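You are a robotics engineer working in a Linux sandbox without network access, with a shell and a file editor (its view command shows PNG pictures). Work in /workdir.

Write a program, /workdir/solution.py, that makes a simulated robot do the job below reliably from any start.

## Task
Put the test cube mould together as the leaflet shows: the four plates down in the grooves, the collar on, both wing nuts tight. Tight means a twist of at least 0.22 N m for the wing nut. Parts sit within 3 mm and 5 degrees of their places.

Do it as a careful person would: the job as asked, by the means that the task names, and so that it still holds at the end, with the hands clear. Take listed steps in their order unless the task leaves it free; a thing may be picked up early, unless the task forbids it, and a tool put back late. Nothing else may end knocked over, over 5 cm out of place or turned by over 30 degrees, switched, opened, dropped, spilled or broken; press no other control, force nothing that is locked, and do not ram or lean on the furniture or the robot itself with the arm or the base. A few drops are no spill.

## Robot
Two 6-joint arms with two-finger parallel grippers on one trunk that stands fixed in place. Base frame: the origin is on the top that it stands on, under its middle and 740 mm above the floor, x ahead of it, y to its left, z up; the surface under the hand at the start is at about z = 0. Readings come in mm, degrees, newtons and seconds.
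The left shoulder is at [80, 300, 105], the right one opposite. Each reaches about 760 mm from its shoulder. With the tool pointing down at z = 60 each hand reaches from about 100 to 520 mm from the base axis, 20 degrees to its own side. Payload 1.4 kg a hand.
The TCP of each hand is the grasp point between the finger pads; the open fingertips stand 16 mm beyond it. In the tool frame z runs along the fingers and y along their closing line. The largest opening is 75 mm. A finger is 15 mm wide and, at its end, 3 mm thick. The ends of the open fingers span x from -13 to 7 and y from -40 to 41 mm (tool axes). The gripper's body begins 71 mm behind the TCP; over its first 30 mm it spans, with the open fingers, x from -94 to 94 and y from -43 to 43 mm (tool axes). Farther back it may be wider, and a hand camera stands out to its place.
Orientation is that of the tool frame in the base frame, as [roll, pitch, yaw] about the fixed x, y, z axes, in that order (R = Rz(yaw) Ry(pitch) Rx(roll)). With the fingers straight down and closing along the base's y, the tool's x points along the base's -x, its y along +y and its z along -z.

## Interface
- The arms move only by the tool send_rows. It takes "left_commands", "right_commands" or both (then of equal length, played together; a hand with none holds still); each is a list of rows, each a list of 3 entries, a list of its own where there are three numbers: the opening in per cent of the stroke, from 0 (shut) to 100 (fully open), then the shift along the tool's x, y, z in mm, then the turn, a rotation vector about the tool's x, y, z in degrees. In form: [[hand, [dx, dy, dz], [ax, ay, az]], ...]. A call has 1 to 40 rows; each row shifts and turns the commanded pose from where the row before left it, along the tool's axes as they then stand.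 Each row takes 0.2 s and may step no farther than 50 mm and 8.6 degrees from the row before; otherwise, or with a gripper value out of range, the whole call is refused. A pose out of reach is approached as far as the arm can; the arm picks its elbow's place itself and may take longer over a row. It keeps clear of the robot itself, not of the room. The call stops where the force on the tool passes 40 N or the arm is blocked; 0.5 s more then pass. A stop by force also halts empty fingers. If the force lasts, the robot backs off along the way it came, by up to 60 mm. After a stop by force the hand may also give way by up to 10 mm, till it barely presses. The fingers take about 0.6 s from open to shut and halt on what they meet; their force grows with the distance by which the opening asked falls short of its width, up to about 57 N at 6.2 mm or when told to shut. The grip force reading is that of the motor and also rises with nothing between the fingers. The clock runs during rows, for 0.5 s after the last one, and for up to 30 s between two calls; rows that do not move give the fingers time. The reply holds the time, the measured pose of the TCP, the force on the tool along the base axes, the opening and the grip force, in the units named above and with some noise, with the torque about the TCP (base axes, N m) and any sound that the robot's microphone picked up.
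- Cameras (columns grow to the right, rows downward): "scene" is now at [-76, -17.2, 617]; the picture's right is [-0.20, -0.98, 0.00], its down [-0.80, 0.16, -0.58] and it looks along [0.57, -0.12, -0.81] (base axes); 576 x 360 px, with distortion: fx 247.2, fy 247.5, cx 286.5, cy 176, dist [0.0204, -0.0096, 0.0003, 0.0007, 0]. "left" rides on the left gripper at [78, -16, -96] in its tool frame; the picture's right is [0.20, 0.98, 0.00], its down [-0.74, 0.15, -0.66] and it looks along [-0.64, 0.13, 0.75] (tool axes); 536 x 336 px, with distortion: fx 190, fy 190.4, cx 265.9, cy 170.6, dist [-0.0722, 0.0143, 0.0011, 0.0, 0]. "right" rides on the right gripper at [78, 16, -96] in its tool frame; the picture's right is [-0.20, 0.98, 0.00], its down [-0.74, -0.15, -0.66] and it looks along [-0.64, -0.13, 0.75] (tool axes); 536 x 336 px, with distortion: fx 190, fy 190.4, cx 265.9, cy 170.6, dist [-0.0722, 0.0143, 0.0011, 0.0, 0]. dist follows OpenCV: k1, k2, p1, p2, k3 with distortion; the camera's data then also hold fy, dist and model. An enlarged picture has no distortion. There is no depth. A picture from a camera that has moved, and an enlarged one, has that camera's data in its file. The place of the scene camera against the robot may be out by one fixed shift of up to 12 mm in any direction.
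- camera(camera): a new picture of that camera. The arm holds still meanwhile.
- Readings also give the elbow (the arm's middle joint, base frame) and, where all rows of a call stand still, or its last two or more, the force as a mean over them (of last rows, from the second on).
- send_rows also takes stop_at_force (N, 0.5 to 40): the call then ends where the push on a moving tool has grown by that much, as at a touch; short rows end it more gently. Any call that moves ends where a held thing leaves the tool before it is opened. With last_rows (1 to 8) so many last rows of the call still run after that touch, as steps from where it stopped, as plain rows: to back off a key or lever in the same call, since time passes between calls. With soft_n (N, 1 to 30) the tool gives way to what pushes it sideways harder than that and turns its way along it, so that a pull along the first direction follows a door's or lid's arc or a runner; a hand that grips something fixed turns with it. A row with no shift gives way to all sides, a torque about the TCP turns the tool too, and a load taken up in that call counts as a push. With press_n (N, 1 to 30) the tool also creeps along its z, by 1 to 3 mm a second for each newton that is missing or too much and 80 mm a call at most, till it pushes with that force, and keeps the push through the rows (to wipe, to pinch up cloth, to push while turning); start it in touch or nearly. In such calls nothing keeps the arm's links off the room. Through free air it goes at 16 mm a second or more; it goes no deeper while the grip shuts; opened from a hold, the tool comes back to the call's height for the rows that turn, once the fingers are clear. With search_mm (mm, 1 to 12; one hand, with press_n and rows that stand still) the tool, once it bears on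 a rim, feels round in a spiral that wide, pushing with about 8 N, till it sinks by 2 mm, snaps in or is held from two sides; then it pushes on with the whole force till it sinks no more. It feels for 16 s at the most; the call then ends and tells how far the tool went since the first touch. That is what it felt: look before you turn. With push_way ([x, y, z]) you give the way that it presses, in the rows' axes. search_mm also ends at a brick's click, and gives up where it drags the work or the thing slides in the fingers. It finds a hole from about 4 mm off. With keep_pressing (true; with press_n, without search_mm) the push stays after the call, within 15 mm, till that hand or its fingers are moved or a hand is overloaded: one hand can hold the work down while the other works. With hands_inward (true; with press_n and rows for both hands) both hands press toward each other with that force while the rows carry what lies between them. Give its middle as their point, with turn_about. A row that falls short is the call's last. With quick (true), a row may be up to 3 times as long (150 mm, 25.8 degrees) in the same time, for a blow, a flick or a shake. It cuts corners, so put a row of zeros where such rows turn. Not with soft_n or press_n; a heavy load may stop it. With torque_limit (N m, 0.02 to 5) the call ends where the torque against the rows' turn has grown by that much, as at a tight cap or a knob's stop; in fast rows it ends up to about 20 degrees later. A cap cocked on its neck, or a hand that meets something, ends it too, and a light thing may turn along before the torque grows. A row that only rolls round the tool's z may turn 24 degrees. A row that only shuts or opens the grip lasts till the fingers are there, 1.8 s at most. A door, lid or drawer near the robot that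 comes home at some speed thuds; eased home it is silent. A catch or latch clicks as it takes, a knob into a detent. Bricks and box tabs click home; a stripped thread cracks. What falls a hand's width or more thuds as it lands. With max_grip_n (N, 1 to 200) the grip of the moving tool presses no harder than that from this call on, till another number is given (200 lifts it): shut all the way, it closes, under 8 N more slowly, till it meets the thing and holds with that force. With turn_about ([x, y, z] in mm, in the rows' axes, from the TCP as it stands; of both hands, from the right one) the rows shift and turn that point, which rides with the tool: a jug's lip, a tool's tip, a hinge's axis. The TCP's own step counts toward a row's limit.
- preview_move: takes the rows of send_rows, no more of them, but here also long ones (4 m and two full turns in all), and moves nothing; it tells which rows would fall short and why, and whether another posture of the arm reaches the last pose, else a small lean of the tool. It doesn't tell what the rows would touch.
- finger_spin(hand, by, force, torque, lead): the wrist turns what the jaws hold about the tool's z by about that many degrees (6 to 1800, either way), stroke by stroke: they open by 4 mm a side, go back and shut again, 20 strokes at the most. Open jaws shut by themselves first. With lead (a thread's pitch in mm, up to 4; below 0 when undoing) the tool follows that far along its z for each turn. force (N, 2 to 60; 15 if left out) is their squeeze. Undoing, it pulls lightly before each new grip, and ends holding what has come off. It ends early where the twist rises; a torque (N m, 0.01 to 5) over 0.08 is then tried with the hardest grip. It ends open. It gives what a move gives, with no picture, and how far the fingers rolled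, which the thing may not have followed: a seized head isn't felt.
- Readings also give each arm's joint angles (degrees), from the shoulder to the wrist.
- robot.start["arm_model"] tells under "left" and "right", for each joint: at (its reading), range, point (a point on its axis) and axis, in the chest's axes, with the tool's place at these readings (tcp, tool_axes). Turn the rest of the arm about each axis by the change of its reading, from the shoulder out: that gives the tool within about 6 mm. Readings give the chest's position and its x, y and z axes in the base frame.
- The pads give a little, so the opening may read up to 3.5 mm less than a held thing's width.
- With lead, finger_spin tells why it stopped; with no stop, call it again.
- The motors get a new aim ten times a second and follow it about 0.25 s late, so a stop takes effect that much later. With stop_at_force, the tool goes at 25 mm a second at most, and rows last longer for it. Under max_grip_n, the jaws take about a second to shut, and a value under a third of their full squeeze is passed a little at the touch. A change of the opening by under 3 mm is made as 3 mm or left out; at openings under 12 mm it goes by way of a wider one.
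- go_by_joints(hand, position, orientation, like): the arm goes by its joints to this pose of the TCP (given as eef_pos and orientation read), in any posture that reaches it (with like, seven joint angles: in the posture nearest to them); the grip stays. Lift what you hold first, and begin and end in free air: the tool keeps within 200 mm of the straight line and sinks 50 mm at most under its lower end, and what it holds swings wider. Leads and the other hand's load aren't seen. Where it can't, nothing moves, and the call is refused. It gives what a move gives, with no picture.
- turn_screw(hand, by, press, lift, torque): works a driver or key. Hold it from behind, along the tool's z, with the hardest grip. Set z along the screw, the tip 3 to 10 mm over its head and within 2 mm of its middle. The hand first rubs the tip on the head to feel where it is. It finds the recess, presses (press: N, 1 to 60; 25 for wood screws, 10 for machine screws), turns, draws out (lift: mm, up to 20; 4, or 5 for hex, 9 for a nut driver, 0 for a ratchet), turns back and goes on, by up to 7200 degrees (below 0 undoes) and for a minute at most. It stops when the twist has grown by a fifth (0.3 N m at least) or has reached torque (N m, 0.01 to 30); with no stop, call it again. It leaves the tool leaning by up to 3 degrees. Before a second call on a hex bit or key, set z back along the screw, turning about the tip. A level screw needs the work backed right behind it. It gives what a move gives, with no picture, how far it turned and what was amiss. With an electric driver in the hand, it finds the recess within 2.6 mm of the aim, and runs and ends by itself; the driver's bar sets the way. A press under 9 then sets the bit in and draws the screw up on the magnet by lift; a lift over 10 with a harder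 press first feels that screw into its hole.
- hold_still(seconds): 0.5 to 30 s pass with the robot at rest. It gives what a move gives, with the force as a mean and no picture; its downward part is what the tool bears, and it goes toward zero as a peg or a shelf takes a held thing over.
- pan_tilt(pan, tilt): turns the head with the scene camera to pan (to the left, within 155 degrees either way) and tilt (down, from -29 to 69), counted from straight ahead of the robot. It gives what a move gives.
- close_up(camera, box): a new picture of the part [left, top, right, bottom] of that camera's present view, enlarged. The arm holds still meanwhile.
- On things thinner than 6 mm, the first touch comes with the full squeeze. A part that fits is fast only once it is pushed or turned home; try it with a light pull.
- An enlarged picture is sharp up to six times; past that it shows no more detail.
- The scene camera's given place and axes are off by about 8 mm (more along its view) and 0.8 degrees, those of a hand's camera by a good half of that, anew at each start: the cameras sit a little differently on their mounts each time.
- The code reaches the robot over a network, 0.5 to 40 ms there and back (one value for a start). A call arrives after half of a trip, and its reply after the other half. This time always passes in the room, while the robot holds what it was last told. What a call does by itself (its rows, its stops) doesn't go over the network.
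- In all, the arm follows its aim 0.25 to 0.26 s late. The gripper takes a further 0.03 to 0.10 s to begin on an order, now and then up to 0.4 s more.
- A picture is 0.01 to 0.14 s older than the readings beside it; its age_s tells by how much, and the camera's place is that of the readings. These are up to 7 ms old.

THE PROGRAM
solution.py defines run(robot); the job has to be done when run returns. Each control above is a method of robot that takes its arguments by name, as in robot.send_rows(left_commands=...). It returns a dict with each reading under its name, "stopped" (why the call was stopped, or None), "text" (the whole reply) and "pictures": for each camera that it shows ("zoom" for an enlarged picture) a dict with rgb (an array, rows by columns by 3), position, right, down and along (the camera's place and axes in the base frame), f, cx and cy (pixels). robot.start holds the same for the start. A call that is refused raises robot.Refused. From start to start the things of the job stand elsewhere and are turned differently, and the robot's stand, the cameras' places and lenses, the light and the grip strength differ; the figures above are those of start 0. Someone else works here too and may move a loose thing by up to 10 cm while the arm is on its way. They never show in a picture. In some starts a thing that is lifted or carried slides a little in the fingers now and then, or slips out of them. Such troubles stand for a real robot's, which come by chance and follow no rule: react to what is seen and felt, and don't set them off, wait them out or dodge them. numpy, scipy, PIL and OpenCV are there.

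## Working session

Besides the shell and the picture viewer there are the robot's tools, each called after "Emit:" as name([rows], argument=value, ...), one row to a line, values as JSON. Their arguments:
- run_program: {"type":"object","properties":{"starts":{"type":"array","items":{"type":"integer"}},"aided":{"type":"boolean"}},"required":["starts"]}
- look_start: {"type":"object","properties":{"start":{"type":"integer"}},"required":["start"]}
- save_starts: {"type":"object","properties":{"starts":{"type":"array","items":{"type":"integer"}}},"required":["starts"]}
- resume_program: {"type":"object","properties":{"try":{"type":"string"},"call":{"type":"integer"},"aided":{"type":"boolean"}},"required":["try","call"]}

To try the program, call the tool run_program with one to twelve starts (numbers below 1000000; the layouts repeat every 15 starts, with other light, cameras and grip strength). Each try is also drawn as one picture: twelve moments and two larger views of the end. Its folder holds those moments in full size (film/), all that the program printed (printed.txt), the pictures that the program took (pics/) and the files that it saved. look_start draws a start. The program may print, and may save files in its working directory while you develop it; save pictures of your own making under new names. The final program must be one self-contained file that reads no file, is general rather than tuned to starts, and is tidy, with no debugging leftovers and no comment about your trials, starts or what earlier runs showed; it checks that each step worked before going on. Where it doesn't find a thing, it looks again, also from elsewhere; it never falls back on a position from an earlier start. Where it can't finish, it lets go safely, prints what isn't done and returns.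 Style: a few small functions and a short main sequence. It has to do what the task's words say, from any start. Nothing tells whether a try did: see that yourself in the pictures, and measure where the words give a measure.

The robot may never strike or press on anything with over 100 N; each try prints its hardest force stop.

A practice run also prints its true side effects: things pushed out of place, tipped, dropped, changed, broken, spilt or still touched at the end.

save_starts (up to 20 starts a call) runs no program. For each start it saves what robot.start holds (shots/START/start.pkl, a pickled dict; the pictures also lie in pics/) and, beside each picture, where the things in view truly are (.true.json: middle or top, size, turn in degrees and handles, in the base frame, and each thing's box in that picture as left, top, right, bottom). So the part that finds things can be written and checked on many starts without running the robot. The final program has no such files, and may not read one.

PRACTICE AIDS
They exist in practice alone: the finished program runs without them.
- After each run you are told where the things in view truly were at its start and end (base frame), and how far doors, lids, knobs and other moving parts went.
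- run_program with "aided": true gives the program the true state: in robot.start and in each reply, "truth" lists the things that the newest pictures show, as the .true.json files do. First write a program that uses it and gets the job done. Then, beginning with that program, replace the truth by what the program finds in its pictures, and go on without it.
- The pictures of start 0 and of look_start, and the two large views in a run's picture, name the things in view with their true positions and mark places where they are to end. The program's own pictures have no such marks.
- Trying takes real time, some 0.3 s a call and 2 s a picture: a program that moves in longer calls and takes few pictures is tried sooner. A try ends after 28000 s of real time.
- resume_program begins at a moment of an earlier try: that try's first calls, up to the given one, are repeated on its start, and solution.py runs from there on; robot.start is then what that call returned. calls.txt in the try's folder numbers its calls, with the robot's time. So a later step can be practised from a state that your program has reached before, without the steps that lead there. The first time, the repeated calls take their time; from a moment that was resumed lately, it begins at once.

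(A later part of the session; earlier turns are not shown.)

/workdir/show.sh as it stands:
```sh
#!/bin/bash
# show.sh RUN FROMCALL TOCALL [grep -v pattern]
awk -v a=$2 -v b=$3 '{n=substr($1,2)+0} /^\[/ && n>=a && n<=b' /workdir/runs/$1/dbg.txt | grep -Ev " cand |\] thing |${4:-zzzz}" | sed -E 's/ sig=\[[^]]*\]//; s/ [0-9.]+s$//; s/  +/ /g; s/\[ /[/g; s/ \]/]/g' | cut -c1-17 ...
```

```bash
cd /workdir && ./show.sh 034_start113 70 262 'fit |FIT' | cut -c1-200 | head -230
```

```text
[70 t209] fit#19 collar sc=0.91 su=12 (290.3,429.6,-1.0|0.3,0.6,35.7) d=[0.4 -0.3 -1.7 -0. 0.4 0.]
[72 t225] swing right n=1 to [-35. -15. 85. 80. 57. 103.] miss [0.1 -0.1 -0.1 0.3 0.7 -0.1]
[73 t229] swing left n=1 to [-140. -15. 85. 80. 57. 103.] miss [0.1 0.2 -0.9 1.4 -0.6 0.4]
[75 t229] fit#20 collar sc=0.81 su=10 (285.8,435.4,-1.2|1.0,0.4,35.8) d=[-4.2 5.1 -1.8 0.6 0.6 0.1]
[76 t229] fit#21 leaflet sc=0.56 su=45 (66.0,650.8,-0.2|-0.5,0.2,44.9) d=[19.8 -73.9 -0. -0.4 -0.2 -3.1]
[77 t229] fit#22 leaflet sc=0.89 su=3 (-80.7,504.9,0.1|-0.3,0.1,44.8) d=[4.3 -11.3 0.2 -0.3 -0.2 2.8]
[77 t229] SURVEY base[348. 224. 44.] side[189. -42. 25.] nut[146. 122. 8.] nut[160. 300. 7.] side[-80. 183. 25.] collar[290. 431. 11.] rack[481. 430. 8.] leaflet[-67. 491
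[77 t229] PLAN 0.0 pick left side(188.4,-42.0,-0.2|-0.4,0.4,-112.4) g0
[78 t233] grip left 31 -> 31.0 force 0.1
[80 t249] swing left n=1 to [68.7 19.6 80.4 79.9 90. -43.7] miss [0.3 -0.5 0.4 -0.6 0.4 0.1]
[81 t249] fit#23 side sc=0.72 su=6 (188.4,-42.7,-1.9|-0.6,0.2,-111.9) d=[0. -0.7 -1.7 -0.1 0.2 0.5]
[81 t249] notch 1.44
[82 t252] swing left n=1 to [73.9 29.2 78.3 72.6 90. -38.4] miss [0.1 -0.3 0.8 -0.4 0. -0.2]
[83 t252] fit#24 side sc=0.66 su=6 (187.9,-43.1,1.4|-0.2,-0.0,-112.2) d=[-0.5 -0.6 1.7 -0.3 -0.1 0.1]
[83 t252] notch 1.09
[84 t253] line left miss [-0.7 -0.3 0.8 -0.1 -0. 0.3] F=[-0.2 3.2 0.5] w=31.0 
[84 t253] settle left (187.7,-44.0,69.7|-180.0,-0.0,67.7) miss [-0.7 -0.3 0.8 -0.1 -0. 0.3]
[85 t256] line left {'stop_at_force': 22} miss [0.2 0.3 0.4 -0.3 -0. -0.] F=[-0.5 0.4 2.4] w=31.0 
[85 t256] settle left (187.7,-44.0,40.7|-180.0,-0.0,67.7) miss [0.2 0.3 0.4 -0.3 -0. -0.]
[86 t257] grip left 0 -> 8.8 force 54.0
[88 t259] fit#25 side sc=0.64 su=5 (187.8,-45.8,34.4|-0.5,-0.5,-112.3) d=[0.1 -0.7 0.3 0.2 0.1 0.6]
[88 t259] fit#26 side sc=0.72 su=3 (186.8,-47.1,37.1|-0.3,-2.4,-112.6) d=[-0.6 -1.2 2.9 -1.6 0.7 0.3]
[88 t259] fit#27 side sc=0.73 su=1 (186.5,-47.6,37.5|-0.4,-3.2,-112.8) d=[-0.8 -1.4 3.3 -2.3 1.1 0.1]
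[88 t259] held moved [-1.2 -0.1 -2.8 0. -1.7 -0.3] w 8.8
[88 t259] PLAN 1.3 insert left (0.0,-29.5,8.0|0.0,0.0,0.0)
[89 t265] STOPPED send_rows stopped in row 23 (left hand): the held thing left the tool; the commanded pose is now the measured one
[89 t265] TROUBLE the side slipped out of the fingers
[89 t265] PRINT Once more: the side slipped out of the fingers
[90 t266] grip left 31 -> 31.0 force 0.1
[91 t268] swing left n=1 to [39.5 7.8 74.3 80.6 86.5 37.7] miss [-0.2 0.3 0. -0.4 0. -0.3]
[91 t268] HUNT side(292.5,59.6,114.7|-5.1,-4.5,-2.0)
[92 t274] swing left n=1 to [9.7 2.7 97.7 60.9 55.4 52.5] miss [-0.1 -0.1 0. 0.1 0.5 -0.1]
[94 t274] fit#28 base sc=0.74 su=1 (346.2,223.5,1.3|0.2,-0.0,74.1) d=[-1.3 -1. 1.5 -0.2 0.1 0.1]
[95 t274] traces left [271. 38.] [188. 72.] [335. 126.]
[96 t280] swing left n=1 to [-35. -15. 85. 80. 57. 103.] miss [-0.1 0. -0.1 -0.3 0.6 -0.1]
[97 t286] swing right n=1 to [40.1 2.1 80.1 79. 75.2 96.2] miss [-0. -0.6 1.6 -0.4 0.1 -0.7]
[100 t292] swing right n=1 to [-35. -15. 85. 80. 57. 103.] miss [-0.1 0.5 -1.3 0.3 0.5 -0.]
[101 t298] swing left n=1 to [12.9 21.3 89.6 70.5 50.9 63.5] miss [0.2 0. 0.6 -0.7 -0.7 0.5]
[104 t303] swing left n=1 to [15.2 -7. 98.5 73.1 63.1 12.3] miss [0. 0.1 -0.4 0.3 -0.2 -0.2]
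[106 t303] fit#29 base sc=0.71 su=1 (346.2,222.3,0.7|0.2,0.1,74.0) d=[-1.2 -2.1 0.9 -0.3 0.2 0.1]
[107 t303] VERDICT#30 at [270.8 37.7 12.] merit 0.53 score 0.69 (283.9,47.8,-1.1|-0.0,0.1,-10.8) mid [284. 47.8 24.]
[107 t303] hunt gives 
[107 t303] PLAN 3.1 pick left side(283.9,47.8,-1.1|-0.0,0.1,-10.8) g1
[108 t323] grip left 31 -> 31.0 force 0.1
[109 t328] swing left n=1 to [54. 3.5 99.2 67.8 98.9 42.5] miss [0.2 0.3 -0.2 0.5 0. -0.1]
[110 t328] fit#31 side sc=0.65 su=1 (284.1,46.9,0.1|-0.1,-0.2,-10.9) d=[0. -0.8 1.2 -0.2 -0.2 -0.1]
[110 t328] notch 1.60
[111 t331] swing left n=1 to [48. 12.7 99.9 56.9 97.8 36.4] miss [-0.1 0.4 -0.7 0.6 -0.2 -0.4]
[112 t331] fit#32 side sc=0.65 su=2 (284.5,47.7,0.0|-0.0,-0.0,-10.8) d=[0.8 0.3 0.4 0.1 0.1 0.1]
[112 t331] notch 1.20
[113 t333] line left {'stop_at_force': 25} miss [-0.3 -0. -0.5 0. 0.1 0.1] F=[0.3 -0.9 1.2] w=31.0 
[113 t333] settle left (282.9,48.1,69.8|180.0,13.0,169.2) miss [-0.3 -0. -0.5 0. 0.1 0.1]
[114 t335] line left {'stop_at_force': 22} miss [-0.4 0.4 0.2 -0.1 -0.1 0.1] F=[-0.2 0.8 2.2] w=31.0 
[114 t335] settle left (282.9,48.1,40.8|180.0,13.0,169.2) miss [-0.4 0.4 0.2 -0.1 -0.1 0.1]
[115 t336] grip left 0 -> 8.8 force 53.8
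[117 t339] fit#33 side sc=0.70 su=3 (284.2,50.3,34.0|0.2,0.3,-10.2) d=[0.6 -0.3 0.4 -0.1 -0.1 0.3]
[117 t339] fit#34 side sc=0.74 su=3 (284.9,50.0,34.5|0.1,-0.5,-10.4) d=[1. -0.4 0.9 -0.4 -0.9 0.1]
[117 t339] fit#35 side sc=0.74 su=1 (285.2,49.9,34.4|0.0,-0.8,-10.5) d=[1.2 -0.5 0.8 -0.5 -1.1 -0.]
[117 t339] held moved [-0.7 -0.2 -0.3 0. -0.2 -0.3] w 8.8
[117 t339] PLAN 4.0 insert left (0.0,-29.5,8.0|0.0,0.0,0.0)
[118 t347] swing left n=2 to [26.4 13.8 92.6 75.9 102.8 100.3] miss [0.4 0.1 0.6 -0.6 0.3 0.3]
[119 t347] fit#36 base sc=0.72 su=8 (345.7,222.8,0.7|0.3,0.2,74.0) d=[-1.5 -1.5 0.8 -0.4 0.3 0.1]
[120 t350] STOPPED send_rows stopped in row 9 (left hand): the held thing left the tool; the commanded pose is now the measured one
[120 t350] text: send_rows heard: thud
[120 t350] TROUBLE the side slipped out of the fingers
[120 t350] PRINT Once more: the side slipped out of the fingers
[121 t352] grip left 31 -> 31.0 force 0.0
[121 t352] HUNT side(386.4,199.6,164.4|-12.3,0.4,74.1)
[122 t358] swing left n=1 to [-17.1 -29.8 112.4 69. 66.2 98.4] miss [-0.5 -0.4 -0.2 0.3 -0.2 -0.4]
[124 t358] fit#37 base sc=0.74 su=2 (347.7,224.6,1.7|-0.0,-0.5,74.1) d=[0.1 0.2 1.7 0.2 -0.3 0.1]
[125 t358] traces left [420. 161.] [826. 602.] [1108. 1071.] [1196. 1186.] [1281. 1278.] [1134. 1239.] [1264. 1375.] [901. 1399.] [1123. 1873.]
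[126 t362] swing left n=1 to [-1.2 -13.2 87.2 63.4 75.6 91.9] miss [-0.1 0.1 -0.2 0.3 -0.1 -0.4]
[128 t362] fit#38 base sc=0.74 su=1 (347.2,223.9,-0.1|0.3,-0.3,73.9) d=[-0.1 -0.4 -0. 0.2 0.1 -0.1]
[130 t367] swing left n=1 to [-35. -15. 85. 80. 57. 103.] miss [0.1 -0.3 0.1 -0.7 0.3 0.5]
[131 t375] swing right n=1 to [24.4 44.2 50.8 45.6 47.6 95.] miss [-0.3 -0.5 2.6 0. -0. -1.4]
[133 t375] fit#39 base sc=0.78 su=1 (347.7,226.8,3.8|0.1,-0.6,73.9) d=[0.1 2.4 3.8 0.4 -0.2 -0.]
[135 t384] swing right n=1 to [-35. -15. 85. 80. 57. 103.] miss [0. 0.7 -1.8 -0.4 0.2 0.8]
[136 t387] swing left n=1 to [-23.6 2. 91.8 68.7 69.2 103.1] miss [0.1 0. 0.2 0.3 -0. -0.6]
[138 t387] fit#40 base sc=0.79 su=3 (346.7,224.0,0.6|0.5,0.1,74.0) d=[-0.5 -0. 0.6 -0.3 0.4 0.1]
[139 t387] VERDICT#41 at [419.9 161. 12.] merit 1.15 score 0.60 (401.7,179.3,9.5|90.1,0.1,73.2) mid [425.7 172. 9.4]
[139 t387] hunt gives 
[139 t387] PLAN shove side(401.7,179.3,9.5|90.1,0.1,73.2) 
[139 t387] TROUBLE no way found to move the side
[139 t387] PRINT Once more: no way found to move the side
[139 t387] HUNT side(401.7,179.3,9.5|90.1,0.1,73.2)
[140 t414] swing left n=1 to [6.5 -11.4 107.5 41. 94.9 107.] miss [0.1 0.1 -0.4 0.7 0.1 0.6]
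[142 t414] fit#42 base sc=0.79 su=1 (348.7,224.2,2.0|-0.1,-0.6,73.8) d=[1. -0.2 2. 0.2 -0.4 -0.2]
[143 t414] traces left [414. 141.] [357. 113.] [894. 527.] [853. 572.] [1587. 1465.] [1404. 1493.] [1113. 1075.] [1124. 1236.]
[144 t418] swing left n=1 to [-9.5 1.5 103.5 53.1 65.2 89.4] miss [-0.1 0. 0. -0.6 0. -0.2]
[146 t418] fit#43 base sc=0.79 su=0 (346.5,223.9,-0.5|0.5,-0.0,74.2) d=[-0.7 -0.3 -0.5 -0.1 0.4 0.3]
[148 t424] swing left n=1 to [-35. -15. 85. 80. 57. 103.] miss [-0.2 -0.2 0.3 -0.5 -0. 0.1]
[149 t430] swing right n=1 to [28.5 15.7 81.3 39.7 60.5 98.8] miss [-0.1 -0.4 1.7 0.1 -0.4 -0.3]
[151 t430] fit#44 base sc=0.74 su=1 (346.7,225.6,0.7|0.5,-0.4,74.0) d=[-0.6 1.2 0.7 0.2 0.3 -0.]
[153 t437] swing right n=1 to [-35. -15. 85. 80. 57. 103.] miss [-0.1 0.5 -1.7 -0.5 0.6 0.2]
[154 t442] swing left n=1 to [-3.8 -26.5 118.7 61.6 68.9 73.2] miss [0.2 -0.1 -0.3 0.6 0.1 0.1]
[156 t442] fit#45 base sc=0.75 su=1 (348.2,222.8,1.3|-0.1,-0.3,73.8) d=[0.5 -1.5 1.4 -0. -0.3 -0.2]
[157 t442] VERDICT#46 at [414.4 140.8 12.] merit 1.06 score 0.66 (401.3,181.3,10.9|96.9,0.2,73.1) mid [425.1 174.1 7.9]
[157 t442] hunt gives 
[157 t442] PLAN 32.4 pick left side(401.3,181.3,10.9|96.9,0.2,73.1) g25
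[158 t466] grip left 64 -> 64.1 force 0.1
[159 t474] swing left n=1 to [26.1 26.7 73.6 81. 109.8 99.7] miss [-0. -0. 0.2 -0.5 -0.1 -0.3]
[160 t474] fit#47 side sc=0.73 su=1 (399.5,180.7,9.4|96.8,-0.0,73.0) d=[-1.8 -0.7 -1.5 0.2 -0.2 -0.1]
[160 t474] notch 0.23
[161 t476] swing left n=1 to [19. 34.4 73.7 79.2 110.8 92.1] miss [-0.1 0.2 -0.1 -0. 0.1 0.1]
[162 t476] fit#48 side sc=0.71 su=6 (399.9,182.1,9.8|96.6,0.0,73.0) d=[-0.3 1.4 -0.3 -0. 0. -0.]
[162 t476] notch 0.16
[163 t478] line left {'stop_at_force': 25} miss [-0.4 0.3 0.1 0.1 0.2 0.1] F=[5.3 -2.7 0.6] w=64.1 
[163 t478] settle left (433.8,191.3,50.8|172.8,20.9,-109.5) miss [-0.4 0.3 0.1 0.1 0.2 0.1]
[164 t480] line left {'stop_at_force': 22} miss [0.4 0.1 0.8 -0. -0.1 0.] F=[1.3 -0.7 1.5] w=64.1 
[164 t480] settle left (430.5,192.2,26.9|172.8,20.9,-109.5) miss [0.4 0.1 0.8 -0. -0.1 0.]
[165 t481] line left miss [0.2 0.2 0.6 -0. -0. -0.1] F=[1.8 -0.2 5.3] w=64.1 
[166 t482] line left miss [0.1 0.3 1.7 0. -0. -0.2] F=[4.5 -2.8 10.5] w=63.9 
[166 t482] TOUCH aim 1.0 at 2.7
[167 t484] grip left 0 -> 49.9 force 53.9
[169 t486] fit#49 side sc=0.76 su=9 (407.0,180.4,45.0|96.1,-1.5,73.3) d=[0.1 -0.3 -0.8 1.3 -0.7 0.4]
[169 t486] fit#50 side sc=0.76 su=3 (407.0,180.5,44.9|96.1,-1.5,73.3) d=[0.1 -0.2 -0.9 1.3 -0.7 0.4]
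[169 t486] fit#51 side sc=0.76 su=1 (407.0,180.5,44.9|96.1,-1.5,73.3) d=[0.1 -0.2 -0.9 1.3 -0.7 0.4]
[169 t486] held moved [0.4 0. 0.1 0.1 -1.4 -0.7] w 49.9
[169 t486] PLAN 29.6 hand_over left (263.0,50.8,167.4|23.9,19.6,-26.4) g8
[170 t492] STOPPED send_rows stopped in row 13 (left hand): the held thing left the tool; the commanded pose is now the measured one
[170 t492] TROUBLE the side slipped out of the fingers
[170 t492] PRINT Once more: the side slipped out of the fingers
[171 t493] grip left 64 -> 64.4 force 0.0
[172 t495] swing left n=1 to [19.1 17.9 70.1 81. 92.9 77.6] miss [-0. 0.3 -0.7 0.6 0.1 -0.]
[172 t495] HUNT side(375.0,135.2,104.9|88.7,15.6,58.7)
[173 t501] swing left n=1 to [12.4 -13. 105. 46.7 92.5 96.] miss [-0.1 -0.4 0.5 0.1 0.1 -0.]
[175 t501] fit#52 base sc=0.64 su=1 (347.0,224.7,-0.2|0.5,-0.2,74.3) d=[-0.2 0.4 -0.2 0. 0.3 0.3]
[176 t501] traces left [378. 106.]
[177 t506] swing left n=1 to [8.5 13. 88.2 74.9 63.2 99.7] miss [-0.1 -0. 0.4 -0.5 0.3 0.3]
[179 t506] fit#53 base sc=0.66 su=2 (347.2,222.0,2.3|0.2,0.1,74.1) d=[-0.1 -2. 2.3 -0.3 0. 0.1]
[181 t511] swing left n=1 to [11.6 -14.5 109.6 74.1 76.5 80.] miss [0.3 -0.2 0. -0.4 -0. 0.3]
[183 t511] fit#54 base sc=0.69 su=1 (346.4,223.2,-0.5|0.3,-0.3,73.9) d=[-0.9 -1.1 -0.5 0. 0.1 -0.1]
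[185 t517] swing left n=1 to [-35. -15. 85. 80. 57. 103.] miss [0. -0.3 -0.1 0.1 0.1 -0.]
[186 t523] swing right n=1 to [15.2 20.4 94.8 53.8 42. 90.9] miss [-1.3 0.8 0.3 2.2 1.3 -2.1]
[188 t523] VERDICT#55 at [378.1 105.5 12.] merit 0.95 score 0.68 (383.1,151.1,13.5|97.8,1.3,59.8) mid [404.5 138.5 10.1]
[188 t523] hunt gives 
[188 t523] PLAN 33.3 pick left side(383.1,151.1,13.5|97.8,1.3,59.8) g13
[189 t550] swing right n=1 to [-35. -15. 85. 80. 57. 103.] miss [0.7 -0.3 -0.8 -1.5 -1.1 0.9]
[190 t551] grip left 64 -> 64.4 force 0.2
[191 t558] swing left n=1 to [38.4 25.6 74.5 81.4 108.7 98.4] miss [0.1 -0.2 0.8 0.4 -0.1 -0.3]
[192 t558] fit#56 side sc=0.76 su=1 (383.7,150.3,12.6|97.2,1.5,59.7) d=[0.6 -0.9 -0.6 -0.4 -0.4 -0.1]
[192 t558] notch 0.49
[193 t561] swing left n=2 to [30.9 33.5 74.4 79.5 109.5 90.5] miss [-0.5 0.1 0.2 -0.6 0.1 -0.5]
[194 t561] fit#57 side sc=0.74 su=6 (382.9,151.5,13.1|97.4,1.7,59.9) d=[-0.5 0.9 0.3 -0.1 0.2 0.2]
[194 t561] notch 0.31
[195 t563] line left {'stop_at_force': 25} miss [0. -0.5 0.4 -0.2 0.1 0.4] F=[2.8 -1.4 0.9] w=64.4 
[195 t563] settle left (397.1,114.5,54.1|172.2,19.3,-122.9) miss [0. -0.5 0.4 -0.2 0.1 0.4]
[196 t565] line left {'stop_at_force': 22} miss [0.1 -0.3 0.8 -0.2 -0.1 0.1] F=[2.6 -2.3 1.3] w=64.4 
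[196 t565] settle left (393.9,116.4,27.5|172.2,19.3,-122.9) miss [0.1 -0.3 0.8 -0.2 -0.1 0.1]
[197 t566] line left miss [-0.3 0.1 -0.5 0.1 0.2 0.] F=[-2.3 2.3 1.4] w=64.4 
[198 t567] line left miss [-0.4 -0.2 1. 0.1 0.2 -0.1] F=[-1.6 0.9 -1.] w=64.4 
[199 t568] line left miss [0.1 -0.7 1.7 -0.1 -0. -0.1] F=[5.3 -3.3 5.8] w=64.3 
[200 t570] line left miss [0.2 -0. 2.3 -0.1 -0. -0.3] F=[3.7 -5.7 13.5] w=64.3 
[200 t570] TOUCH aim -2.0 at 0.4
[201 t571] grip left 0 -> 50.0 force 53.9
[203 t573] fit#58 side sc=0.62 su=38 (387.4,150.0,46.9|97.6,4.4,59.3) d=[0.3 0.6 -2.2 -2.5 0.8 0.1]
[203 t573] fit#59 side sc=0.63 su=6 (387.3,150.0,46.8|97.7,4.5,59.4) d=[0.3 0.6 -2.3 -2.5 0.8 0.1]
[203 t573] fit#60 side sc=0.62 su=4 (387.3,150.3,46.5|97.1,4.4,59.2) d=[0.2 0.8 -2.4 -2.7 0.3 0.]
[203 t573] held moved [-0.2 -0.2 1.4 0.7 2.6 0.] w 49.9
[203 t573] PLAN 32.4 hand_over left (273.0,54.1,133.5|39.0,-23.0,-3.5) g2
[205 t588] swing left n=2 to [43.9 -40.2 153.1 -0.1 81.3 46.7] miss [0.1 0.6 -0.3 7.2 0.4 -0.7]
[206 t588] fit#61 side sc=0.68 su=5 (261.0,66.6,105.7|44.1,-17.8,-6.0) d=[-0.4 -0.1 0.1 -0.5 0.1 -0.6]
[206 t588] fit#62 side sc=0.68 su=4 (261.0,66.6,105.7|44.1,-17.8,-6.0) d=[-0.4 -0.1 0.1 -0.5 0.1 -0.6]
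[206 t588] fit#63 side sc=0.68 su=2 (261.0,66.5,105.7|44.0,-17.8,-6.0) d=[-0.4 -0.1 0.2 -0.6 0.1 -0.6]
[206 t588] held moved [0.2 -0.2 -0.3 0.6 0.3 -0.] w 49.9
[207 t591] grip right 31 -> 31.0 force 0.0
[208 t599] swing right n=1 to [48.6 -10. 105.5 47.6 66.8 50.1] miss [-0. -1.2 3.2 0.5 -0.5 0.2]
[209 t599] fit#64 side sc=0.70 su=16 (260.2,72.5,99.5|45.3,-17.6,-5.9) d=[-0.7 5.5 -6.6 1.2 0. 0.5]
[209 t599] notch 1.20
[210 t604] swing right n=2 to [41.7 -1.1 110.5 35.3 61.9 44.2] miss [-0.7 -0.2 1.7 -0.1 -0. -0.4]
[211 t604] fit#65 side sc=0.57 su=1 (261.1,71.0,101.3|45.5,-17.7,-6.1) d=[0.1 -0.7 -0.1 0.1 0.1 0.]
[211 t604] notch 0.80
[212 t606] line right {'stop_at_force': 25} miss [-1.7 -0.6 -1.6 -0. 0.3 0.3] F=[-2.6 -3.4 -0.8] w=31.0 
[213 t608] line right miss [-0.1 0.8 -0.7 0.1 0.2 0.3] F=[-3.5 -3.4 -2.2] w=31.0 
[213 t608] settle right (257.2,23.9,150.9|136.7,8.4,-176.8) miss [-0.1 0.8 -0.7 0.1 0.2 0.3]
[214 t610] line right {'stop_at_force': 22} miss [-0.8 -0.3 -1.1 0. 0.3 0.] F=[0.2 -0.2 1.4] w=31.0 
[215 t611] line right miss [-1. -0.4 -1.6 -0. 0.3 0.] F=[0.4 -0.1 0.] w=31.0 
[216 t612] line right miss [-0.7 -0.2 -1.1 0. 0.2 0.] F=[-1.4 -2.7 -0.9] w=31.0 
[216 t612] settle right (253.4,43.2,129.6|136.7,8.4,-176.8) miss [-0.7 -0.2 -1.1 0. 0.2 0.]
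[217 t613] grip right 0 -> 8.8 force 53.8
[218 t615] grip left 64 -> 63.9 force 0.1
[220 t617] fit#66 side sc=0.45 su=3 (260.6,62.5,90.7|42.2,-16.8,-6.1) d=[-0.3 -0.1 -0.1 0.3 0.8 0.3]
[220 t617] fit#67 side sc=0.44 su=2 (260.6,63.0,90.1|42.2,-16.6,-5.9) d=[-0.3 0.4 -0.7 0.3 1. 0.5]
[220 t617] fit#68 side sc=0.45 su=1 (260.6,63.1,90.0|42.3,-16.6,-5.9) d=[-0.3 0.4 -0.8 0.3 1. 0.4]
[220 t617] held moved [0.3 -0.1 -0. -0.3 0.7 0.3] w 8.8
[220 t617] PLAN 20.0 set_down right (202.3,-44.6,0.0|0.0,0.0,100.0)
[221 t625] text: send_rows right hand out of reach, approached as far as the arm can: row 27 (row 27: the arm would meet the other arm; short by 2.0 mm and 3.0 degrees)
[221 t625] TROUBLE the right arm fell short of its aim
[221 t625] PRINT Once more: the right arm fell short of its aim
[221 t625] PLAN 20.0 set_down right (195.9,-46.2,0.0|0.0,0.0,74.9)
[222 t625] REFUSED go_by_joints it found no way there; nothing moved
[223 t627] text: send_rows right hand out of reach, approached as far as the arm can: row 1 (row 1: the arm would meet the other arm; short by 19.0 mm and 1.0 degrees)
[223 t627] TROUBLE the right arm fell short of its aim
[223 t627] PRINT Once more: the right arm fell short of its aim
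[223 t627] PLAN 20.0 set_down right (182.9,-31.9,0.0|0.0,0.0,77.1)
[224 t627] REFUSED go_by_joints it found no way there; nothing moved
[225 t630] text: send_rows right hand out of reach, approached as far as the arm can: row 1 (row 1: the arm would meet the other arm; short by 20.0 mm and 1.0 degrees)
[225 t630] TROUBLE the right arm fell short of its aim
[225 t630] PRINT Once more: the right arm fell short of its aim
[225 t630] PLAN 20.0 set_down right (193.0,-38.2,0.0|0.0,0.0,87.8)
[226 t630] REFUSED go_by_joints it found no way there; nothing moved
[227 t632] text: send_rows right hand out of reach, approached as far as the arm can: row 1 (row 1: the arm would meet the other arm; short by 20.0 mm and 2.0 degrees)
[227 t632] TROUBLE the right arm fell short of its aim
[227 t632] PRINT Once more: the right arm fell short of its aim
[227 t632] PLAN 20.0 set_down right (205.3,-41.0,0.0|0.0,0.0,97.8)
[228 t632] REFUSED go_by_joints it found no way there; nothing moved
[229 t634] text: send_rows right hand out of reach, approached as far as the arm can: row 1 (row 1: the arm would meet the other arm; short by 19.0 mm and 3.0 degrees)
[229 t634] TROUBLE the right arm fell short of its aim
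[229 t634] PRINT Once more: the right arm fell short of its aim
[229 t634] PLAN 20.0 set_down right (236.4,-3.6,0.0|0.0,0.0,104.8)
[230 t634] REFUSED go_by_joints it found no way there; nothing moved
[231 t636] text: send_rows right hand out of reach, approached as far as the arm can: row 1 (row 1: the arm would meet the other arm; short by 21.0 mm and 3.0 degrees)
[231 t636] TROUBLE the right arm fell short of its aim
[231 t636] PRINT Once more: the right arm fell short of its aim
[231 t636] PLAN 20.0 set_down right (182.3,-33.8,0.0|0.0,0.0,86.0)
[232 t636] REFUSED go_by_joints it found no way there; nothing moved
[233 t638] text: send_rows right hand out of reach, approached as far as the arm can: row 1 (row 1: the arm would meet the other arm; short by 20.0 mm and 2.0 degrees)
[233 t638] TROUBLE the right arm fell short of its aim
[233 t638] PRINT Once more: the right arm fell short of its aim
[233 t638] PLAN 20.0 set_down right (203.6,-37.8,0.0|0.0,0.0,55.9)
[234 t638] REFUSED go_by_joints it found no way there; nothing moved
[235 t640] text: send_rows right hand out of reach, approached as far as the arm can: row 1 (row 1: the arm would meet the other arm; short by 18.0 mm and 3.0 degrees)
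[235 t640] TROUBLE the right arm fell short of its aim
[235 t640] PRINT Once more: the right arm fell short of its aim
[235 t640] PLAN 20.0 set_down right (195.8,-25.6,0.0|0.0,0.0,69.6)
[236 t640] REFUSED go_by_joints it found no way there; nothing moved
[237 t642] text: send_rows right hand out of reach, approached as far as the arm can: row 1 (row 1: the arm would meet the other arm; short by 21.0 mm and 2.0 degrees)
[237 t642] TROUBLE the right arm fell short of its aim
[237 t642] PRINT Once more: the right arm fell short of its aim
[237 t642] PLAN 20.0 set_down right (209.1,-53.6,0.0|0.0,0.0,83.8)
```

```bash
cd /workdir && ./show.sh 034_start113 243 262 'fit#' | cut -c1-200 | head -40; echo ------; grep -E "PLAN|PRINT|STROKE|stroke" runs/034_start71/dbg.txt | cut -c1-150 | head -120
```

```text
[243 t649] text: send_rows right hand out of reach, approached as far as the arm can: row 1 (row 1: the arm would meet the other arm; short by 18.0 mm and 2.0 degrees)
[243 t649] TROUBLE the right arm fell short of its aim
[243 t649] PRINT Once more: the right arm fell short of its aim
[243 t649] TROUBLE too much has gone wrong
[243 t649] PRINT Giving up: too much has gone wrong. Not done: 2 x side, 4 x plate, 1 x collar, 2 x nut, tightening the nuts
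[245 t663] swing left n=2 to [-35. -15. 85. 80. 57. 103.] miss [-0.1 -0.8 0.7 -2.3 -0.4 0.1]
[245 t663] PUT_AWAY right
[247 t668] swing right n=1 to [59.9 33. 75.9 83.3 89.1 5.5] miss [-0.2 -0.1 0.5 -2.8 0.3 0.1]
[248 t668] held moved [0.7 -0.1 0.1 -0.3 7.6 0.2] w 8.8
[249 t671] line right {'stop_at_force': 25} miss [-1.3 -1.8 -2.4 -0.9 0.4 -0.1] F=[3. 5.6 -0.4] w=8.8 
[250 t672] line right miss [-0.2 -0.5 -0.6 -0. -0.2 -0.1] F=[2.7 6. -0.1] w=8.8 
[250 t672] settle right (214.6,-19.0,46.4|-179.5,-4.6,-125.6) miss [-0.2 -0.5 -0.6 -0. -0.2 -0.1]
[251 t674] line right miss [-0.4 -1.7 1.9 -0.2 -0.1 -0.3] F=[-1. -0.2 0.1] w=8.8 
[252 t675] line right miss [-1.2 -1. 3.2 -0.1 -0.1 0.2] F=[0.4 -0.6 -0.6] w=8.8 
[253 t676] line right miss [-0.6 -1.7 3.6 -0.3 0. 0.] F=[-1.7 -3.7 -0.2] w=8.8 
[254 t677] line right miss [-0.7 -1.8 4.7 -0.4 0.1 0.] F=[-1.2 0.4 -0.8] w=8.8 
[255 t678] line right miss [-1. -2.4 5.2 -0.4 0.1 0.] F=[2.2 6. 7.6] w=8.8 
[255 t678] TOUCH aim -3.5 at 1.7
[256 t679] line right miss [1.2 1.9 0.9 0.3 -0.2 -0.] F=[-3. -3.1 -1.5] w=8.8 
[256 t679] RELEASE right (212.5,-22.4,0.0|0.0,0.0,53.9)
[257 t681] grip right 31 -> 30.8 force 0.1
[259 t684] notch 1.60
[261 t695] swing right n=1 to [-35. -15. 85. 80. 57. 103.] miss [-0.3 -0.5 0.2 1.2 -0.1 -0.2]
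[261 t695] cal left [1.2 0.3 -1.1 -2. -0.7 1.4 -0.1 0.2 -0.2 0.1 -0.7 0.1 0. -0. -0. 0. 0. 0.] gap [0.9 2.4 1.6 4.1 3.5 3.8]
[261 t695] cal right [-1.7 -0.6 0.6 1.6 0.1 -1.9 0.4 -0. 0.2 -0.1 0.2 0.5 0. 0. 0.1 -0. 0.2 0.] gap [0.8 1.1 2.1 3.4 6.1 4.8]
[261 t695] real
------
[37 t67] PLAN 0.0 pick left side(371.7,261.9,0.0|0.2,0.2,15.1) g0 0.2s
[50 t91] PLAN 1.3 insert left  (0.0,-29.5,8.0|0.0,0.0,0.0) 0.3s
[68 t142] PLAN 0.5 pick left side(276.7,476.5,-0.1|0.1,0.0,-20.4) g6 0.1s
[81 t167] PLAN 1.3 insert left  (0.0,29.5,8.0|0.0,0.0,180.0) 0.0s
[101 t229] PLAN 0.4 pick left plate(238.2,-118.6,3.8|0.2,-0.1,-178.0) g7 9.9s
[113 t252] PLAN 1.3 insert left  (28.0,0.0,8.0|0.0,0.0,90.0) 2.9s
[133 t304] PLAN 1.4 pick left plate(239.7,-162.6,4.0|0.2,-0.1,-178.0) g11 3.2s
[146 t331] PLAN 2.0 insert left  (-84.0,0.0,8.0|0.0,0.0,90.0) 1.4s
[165 t387] PLAN 1.4 pick right plate(241.2,-206.6,4.1|0.2,-0.1,-178.0) g11 2.4s
[180 t425] PLAN 1.4 insert right  (84.0,0.0,8.0|0.0,0.0,-90.0) 0.6s
[303 t783] PRINT Once more: the plate does not go in
[303 t783] PLAN 5.4 insert right  (84.0,0.0,8.0|0.0,0.0,-90.0) 1.8s
[398 t1051] PLAN 2.7 pick right plate(242.7,-250.6,4.3|0.2,-0.1,-178.0) g7 0.2s
[411 t1074] PLAN 1.3 insert right  (-28.0,0.0,8.0|0.0,0.0,-90.0) 0.3s
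[528 t1422] PRINT Once more: the plate does not go in
[528 t1422] PLAN 5.3 insert right  (-28.0,0.0,8.0|0.0,0.0,-90.0) 0.2s
[645 t1770] PRINT Once more: the plate does not go in
[645 t1770] PLAN 8.1 set_down right (233.0,-44.0,0.0|0.0,0.0,-173.8) 4.4s
[658 t1798] PLAN 0.1 pick left plate(233.3,-43.7,0.3|0.1,-0.8,-174.9) g0 0.2s
[675 t1839] PLAN 1.5 insert left  (-28.0,0.0,8.0|0.0,0.0,-90.0) 0.3s
[694 t1883] PLAN 2.0 pick right collar(426.2,-205.1,-0.3|0.1,0.4,12.2) g3 0.1s
[715 t1927] PLAN 2.8 insert right  (0.0,0.0,58.0|0.0,0.0,0.0) 0.1s
[734 t1982] PLAN 1.7 pick left nut(403.7,359.5,7.8|89.8,0.2,-83.4) g15 1.0s
[752 t2021] PLAN 1.3 insert left  (-120.0,0.0,85.5|0.0,0.0,90.0) 1.0s
[916 t2387] PLAN 10.8 pick left nut(197.1,363.8,7.8|89.5,0.1,107.6) g34 5.6s
[930 t2422] PLAN 9.4 set_down left (326.5,181.7,1.9|14.0,0.0,48.8) 4.9s
[944 t2452] PLAN 1.5 pick left nut(326.4,183.1,0.4|0.3,0.6,52.5) g36 0.3s
[958 t2472] PLAN 2.3 insert left  (120.0,0.0,85.5|0.0,0.0,30.0) 0.2s
    turned, stuck = stroke(bench, nut, left, 7.5) if left > 30 else (0, False)
  File "solution.py", line 2063, in stroke
```

```bash
cd /workdir && cat exp/debug.py
```

```text
# ---------------------------------------------------------------- DEBUG LAYER (practice only)
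import time as _time, pickle as _pickle, os as _os, traceback as _tb, io as _io, builtins as _bi
np.set_printoptions(precision=1, suppress=True, linewidth=200)
_LOG = open('dbg.txt', 'w'); _N = [0]; _CALLS = [0]; _T = [0.]
_os.makedirs('fits', exist_ok=True); _os.makedirs('states', exist_ok=True)
def dbg(*a):
    _bi.print(f'[{_CALLS[0]} t{_T[0]:.0f}]', *a, file=_LOG, flush=True)
def print(*a):
    dbg('PRINT', *a)
    if isinstance(a[-1], ValueError): dbg('Traceback', ''.join(_tb.format_exception(a[-1])))
    if not str(a[0]).startswith('Once'): _bi.print(*a)
def fmt(T):
    r = Rotation.from_matrix(T[:3, :3]).as_euler('xyz', degrees=True)
    return f'({T[0,3]:.1f},{T[1,3]:.1f},{T[2,3]:.1f}|{r[0]:.1f},{r[1]:.1f},{r[2]:.1f})'
def draw(view, shape, T, others, im=None, colour=(255, 0, 255)):
    if im is None: im = cv2.resize(view.rgb, None, fx=2, fy=2, interpolation=cv2.INTER_CUBIC)
    for u, v in view.project(apply(T, shape.points[seen_edges(view, shape, T, others)])) * 2 + .5:
        cv2.circle(im, (int(u * 8), int(v * 8)), 6, colour, -1, cv2.LINE_AA, 3)
    return im
_best_fit = best_fit; _LASTVIEW = [None, None]
def best_fit(view, shape, others, guesses, spread, *a, **k):
    t0 = _time.time(); fit = _best_fit(view, shape, others, guesses, spread, *a, **k); _N[0] += 1
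    name = next((kind.name for kind in KINDS if kind.shape is shape), 'mould' if len(shape.solids) > 7 else 'jaws')
    dbg(f'fit#{_N[0]} {name} sc={fit.score:.2f} su={fit.surprise:.0f} {fmt(fit.T)} d={getattr(fit, "drift", None)} sig={np.sqrt(np.diag(spread))} {_time.time()-t0:.1f}s')
    _pickle.dump(dict(views=[dict(rgb=cv2.imencode('.jpg', v.rgb, [1, 95, cv2.IMWRITE_JPEG_SAMPLING_FACTOR, cv2.IMWRITE_JPEG_SAMPLING_FACTOR_444])[1], f=v.f, cx=v.centre[0], cy=v.centre[1], T=v.T, own=[(s.solids, T) for s, T in v.own]) for v in [view]],
                      shape=([np.float32(s) for s in shape.solids], shape.rims, name), others=[([np.float32(x) for x in s.solids], T) for s, T in others], guesses=guesses, spread=spread, a=a, k=k, T=fit.T), open(f'fits/{_N[0]:03d}.pkl', 'wb'))
    return fit
def _wrap(cls, name, show):
    f = getattr(cls, name)
    def g(self, *a, **k):
        r = f(self, *a, **k)
        s = show(self, r, *a, **k)
        if s: dbg(s)
        return r
    setattr(cls, name, g)
_wrap(Arm, 'find_fingers', lambda s, r: f'fingers {s.hand} {r} {s.mount_error}')
_wrap(Arm, 'swing', lambda s, r, c: f'swing {s.hand} n={len(c)} to {c[-1]} miss {s.posture() - c[-1]}')
_wrap(Arm, 'settle', lambda s, r, T, *a, **k: f'settle {s.hand} {fmt(T)} miss {difference(s.tool(), T, apply(T, TOUCH))}')
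_wrap(Arm, 'line', lambda s, r, T, *a, **k: f'  line {s.hand} {k or ""} miss {difference(s.tool(), T, apply(T, TOUCH))} F={np.array(_LAST[0].get(s.hand + "_ft_force"))} w={s.width} {s.stopped or ""}')
_wrap(Arm, 'grip', lambda s, r, o: f'grip {s.hand} {o} -> {s.width} force {_LAST[0].get(s.hand + "_gripper_force")}')
_wrap(Bench, 'candidates', lambda s, r, arm, view, kind, *a: f'cand {kind.name} ' + ' '.join(fmt(T) for T in r[:4]) if r else '')
_wrap(Bench, 'survey', lambda s, r: 'SURVEY ' + ' '.join(f'{t.kind.name}{t.middle.round()}' for t in s.things))
def _show(a):
    return fmt(a) if isinstance(a, np.ndarray) and a.shape == (4, 4) else a.hand if isinstance(a, Arm) else f'{a.kind.name}{fmt(a.T)}' if isinstance(a, Thing) else \
        next((f'g{k.grasps.index(a)}' for k in KINDS if a in k.grasps), 'g?') if isinstance(a, Grasp) else f'{a:.1f}' if isinstance(a, float) else getattr(a, '__name__', '')
_next_move = next_move
def next_move(*a):
    t0 = _time.time(); r = _next_move(*a); dbg('PLAN', *map(_show, r), f'{_time.time()-t0:.1f}s'); return r
def _trace(name):
    f = globals()[name]
    def g(*a, **k):
        dbg(name.upper(), *map(_show, a)); t0 = _time.time(); r = f(*a, **k)
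        if name in ('hunt', 'inspect', 'face', 'rummage'): dbg(name, 'gives', f'{r[0].score:.2f} {fmt(r[0].T)}' if isinstance(r, tuple) else _show(r), f'{_time.time()-t0:.1f}s')
        return r
    g.__name__ = name; globals()[name] = g
for _n in ('hunt', 'release', 'put_away'): _trace(_n)
_traces = traces
def traces(*a): r = _traces(*a); dbg('traces', a[1].hand, *[c[0, :2].round() for c in r][:12]); return r
_verdict = Inquest.verdict
def verdict(self, twin):
    t0 = _time.time(); r = _verdict(self, twin); _N[0] += 1
    dbg(f'VERDICT#{_N[0]} at {self.centres[0]} merit {r[0]:.2f} score {r[1].score:.2f} {fmt(r[1].T)} mid {apply(r[1].T, self.shape.middle)} {_time.time()-t0:.1f}s')
    _pickle.dump(dict(views=[dict(rgb=cv2.imencode('.jpg', v.rgb, [1, 95, cv2.IMWRITE_JPEG_SAMPLING_FACTOR, cv2.IMWRITE_JPEG_SAMPLING_FACTOR_444])[1], f=v.f, cx=v.centre[0], cy=v.centre[1], T=v.T, own=[(s.solids, T) for s, T in v.own], like=np.int8(t.likeness * 100)) for t in self.testimonies for v in [t.view]],
                      shape=([], [], next(k.name for k in KINDS if k.shape is self.shape)), others=[([np.float32(x) for x in s.solids], T) for s, T in self.others], centres=self.centres, T=r[1].T), open(f'fits/{_N[0]:03d}.pkl', 'wb'))
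    return r
Inquest.verdict = verdict
_corner_first = corner_first
def corner_first(arm, fitting, seat):
    f = arm.follow
    def g(q, **k):
        if len(q) < 70 or not SPLIT: return f(q, **k)
        tr = []
        for a, b in zip(SPLIT, SPLIT[1:]):
            r = f(q[a:b], rest=0, **k); tr.append(np.r_[six(held_against(arm, seat)), np.array(_LAST[0].get(arm.hand + '_ft_force')) @ seat[:3, :3]])
        dbg('corner trace\n', np.array(tr)); return r
    arm.follow = g
    try: _corner_first(arm, fitting, seat)
    finally: del arm.follow
    dbg('CORNER', six(held_against(arm, seat)) - (0, 0, fitting.entry, 0, 0, 0))
SPLIT = (0, 38, 78)
_Trouble_init = Trouble.__init__
def _ti(self, *a): dbg('TROUBLE', *a); _Trouble_init(self, *a)
Trouble.__init__ = _ti
_look_at_held = look_at_held
def look_at_held(bench, arm, *a, **k):
    h = arm.hold; r = _look_at_held(bench, arm, *a, **k); dbg('held moved', difference(arm.hold, h, TOUCH), 'w', arm.width); return r
def six(P): return np.r_[P[:3, 3], rotvec(P)]
_work_down = work_down
def work_down(arm, fitting, seat, until):
    f = arm.follow; tr = []
    def show(): tr.append(six(held_against(arm, seat)) - (0, 0, fitting.entry, 0, 0, 0))
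    def g(*a, **k): r = f(*a, **k); show(); return r
    show(); arm.follow = g
    try: r = _work_down(arm, fitting, seat, until)
    finally: del arm.follow
    dbg(f'WORK {fitting.kind.name} to {until} {r} z={np.array(tr)[:, 2]} first={tr[0]} last={tr[-1]}'); return r
_sight = sight
def sight(bench, arm, place):
    r = _sight(bench, arm, place); dbg('SIGHT', six(held_against(arm, r)), 'ekf', six(held_against(arm, bench.mould.T @ place))); return r
_correct_depth = correct_depth
def correct_depth(arm, seat, height):
    _correct_depth(arm, seat, height); dbg('DEPTH', six(held_against(arm, seat)))
_look_at_nut = look_at_nut
def look_at_nut(bench, arm, nut):
    p = nut.place; _look_at_nut(bench, arm, nut); dbg(f'NUT {p[0, 3]:.0f} gap {p[2, 3] - 78:.2f} off', six(inv(bench.mould.T @ p) @ nut.T), _TRUTH[0])
_screw = screw
def screw(arm, T, angle, step, limit):
    tw = lambda: _LAST[0].get(arm.hand + '_ft_torque'); t = tw(); z = arm.tool()[2, 3]; r = _screw(arm, T, angle, step, limit)
    dbg(f'SCREW {arm.hand} {fmt(T)} want {angle} step {step} -> {r[0]:.1f} {r[1]} twist {t} -> {tw()} dz {arm.tool()[2, 3] - z:.1f} w {arm.width} F={np.array(_LAST[0].get(arm.hand + "_ft_force"))}'); return r
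_notches = notches
def notches(*a): r = _notches(*a); dbg(f'notch {r:.2f}'); return r
_OBS = []
_absorb = Estimate.absorb
def absorb(self, arm, thing, fit):
    _OBS.append(dict(n=_N[0], hand=arm.hand, read=arm.read_pose, mount=pose(arm.mount_error) @ arm.mount, eye=arm.eye(), T=fit.T, info=fit.information, kind=thing.kind.name, id=id(thing), cal=arm.calibration.copy(),
                     about=apply(fit.T, thing.shape.middle), score=fit.score, held=arm.held and arm.held.kind.name, way=arm.way))
    _pickle.dump(_OBS, open('obs.pkl', 'wb')); _absorb(self, arm, thing, fit)
Estimate.absorb = absorb
TIME_CAP = 4200; _LAST = [{}]; _TRUTH = ['']
class _Robot:
    def __init__(self, robot): self._r, self.start, self.Refused = robot, robot.start, robot.Refused
    def __getattr__(self, name):
        def call(**k):
            _CALLS[0] += 1
            if _T[0] > TIME_CAP: raise RuntimeError('time cap')
            try: r = getattr(self._r, name)(**k)
            except self.Refused as e:
                dbg('REFUSED', name, e); raise
            if r.get('truth'): _TRUTH[0] = [(t['name'][:4], t['centre'][2], t['yaw']) for t in r['truth'] if ('nut' in t['name'] or 'collar' in t['name']) and t['centre'][2] > 30]
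            if 'time' in r: _T[0] = r['time']; _LAST[0] = r
            if r.get('stopped'): dbg('STOPPED', name, r['stopped'])
            extra = [l for l in r['text'].split('\n') if l and not l.startswith(('time:', 'left_', 'right_', 'chest', 'head')) and 'joints allow' not in l and l != r.get('stopped')]
            if name != 'close_up' and extra: dbg('   text:', name, ' | '.join(extra)[:300])
            return r
        return call
_Bench_init = Bench.__init__; _B = []
def _init(self, robot): _B.append(self); _Bench_init(self, robot)
Bench.__init__ = _init
# ---- saved states, for resume_program
def _named():
    d = {c.__name__: c for c in (Arm, Bench, Thing, Estimate, Shape)}
    d.update({f'turning{i}': g for i, g in enumerate(TURNING_GRASPS)})
    for kind in KINDS:
        d['kind' + kind.name] = kind; d['shape' + kind.name] = kind.shape
        d.update({f'grasp{kind.name}{i}': g for i, g in enumerate(kind.grasps)})
    return d
class _P(_pickle.Pickler):
    def persistent_id(self, o):
        if isinstance(o, _Robot) or _B and o is _B[0].mishaps: return 'robot'
        if callable(o) and getattr(o, '__name__', '') == 'g': return 'robot'
        if isinstance(o, np.ndarray) and o.dtype == np.uint8 and o.ndim == 3: return ('rgb', o.shape)
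        return self.ids.get(id(o))
class _U(_pickle.Unpickler):
    def persistent_load(self, k): return np.zeros(k[1], np.uint8) if isinstance(k, tuple) else self.names[k]
def _save(bench, name, seats, tag=''):
    with open(f'states/{_CALLS[0]:04d}_{name}{len(seats)}{tag}.pkl', 'wb') as f:
        p = _P(f); p.ids = {id(v): k for k, v in _named().items()}; p.dump((bench, name, seats, _N[0], _CALLS[0]))
_fill, _tighten = fill, tighten
def fill(bench, fitting, seats):
    _save(bench, fitting.kind.name, seats)
    n = len(seats); r = _fill(bench, fitting, seats)
    if len(seats) < n: dbg('HOME', fitting.kind.name)
    return r
def tighten(bench):
    _save(bench, 'tighten', []); return _tighten(bench)
_hunt = hunt
def hunt(bench, thing):
    _save(bench, _STAGE[0], _STAGE[1], 'R'); _hunt(bench, thing)
_touch_down = touch_down
def touch_down(arm, T, *a):
    r = _touch_down(arm, T, *a); dbg('TOUCH aim', r[2, 3] - T[2, 3], 'at', round(arm.tool()[2, 3] - T[2, 3], 1)); return r
_persist = persist; _STAGE = ['', []]
def persist(bench, step, *a):
    _STAGE[:] = (a[0].kind.name, a[1]) if a else ('tighten', []); _persist(bench, step, *a)
def _resume(robot, path):
    u = _U(open(path(robot), 'rb')); u.names = dict(_named(), robot=robot)
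    bench, name, left, _N[0], _CALLS[0] = u.load(); _B.append(bench)
    if 'built' not in bench.__dict__:
        upto = [f.kind.name for f in FITTINGS].index(name)
        bench.built = [('metal', POSTS, np.eye(4))] + [(f.kind.colour, f.kind.shape, s) for k, f in enumerate(FITTINGS[:min(upto + 1, 3)]) for s in f.seats
                                                       if k < upto or not any(np.allclose(s, l) for l in left)]
    for a in bench.arms:
        for k, v in dict(in_step=True, slipped=None, angles=inverse(a.hand, a.read_pose)).items(): a.__dict__.setdefault(k, v)
        a.read(a.read_pose)
    for t in bench.things + bench.lost + [a.held for a in bench.arms if a.held]:
        for k, v in Thing(t.kind).__dict__.items(): t.__dict__.setdefault(k, v)
        if not isinstance(t.tries, Counter): t.tries = Counter()
    bench.robot = robot; bench.mishaps = Trouble, robot.Refused, ValueError
    if '_prepare' in globals(): _prepare(robot, bench)
    names = [f.kind.name for f in FITTINGS] + ['tighten']
    try:
        for fitting in FITTINGS[names.index(name):]:
            persist(bench, fill, fitting, left if fitting.kind.name == name else list(fitting.seats))
            if fitting.kind.name in globals().get('STOP_AFTER', ()): raise Trouble('end of test')
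        persist(bench, tighten); print('done')
    except Trouble as t: print('Giving up:', t)
    clear_hands(bench)
_run = run
def run(robot):
    t0 = _time.time()
    try: _resume(_Robot(robot), RESUME) if 'RESUME' in globals() else _run(_Robot(robot))
    except Exception:
        dbg(_tb.format_exc()); _bi.print(_tb.format_exc().split('\n')[-2])
    for t in _B[0].things: dbg('thing', t.kind.name, t.middle, fmt(t.T))
    for a in _B[0].arms: dbg('cal', a.hand, a.calibration, 'gap', a.friction * 10)
    dbg(f'real {_time.time()-t0:.0f}s')
_best_shove = best_shove
def best_shove(*a):
    r = _best_shove(*a); dbg('SHOVE', r[0].hand, fmt(r[1]), r[2]); return r
_roll_level = roll_level
def roll_level(arm): dbg('ROLL_LEVEL'); _roll_level(arm)
```

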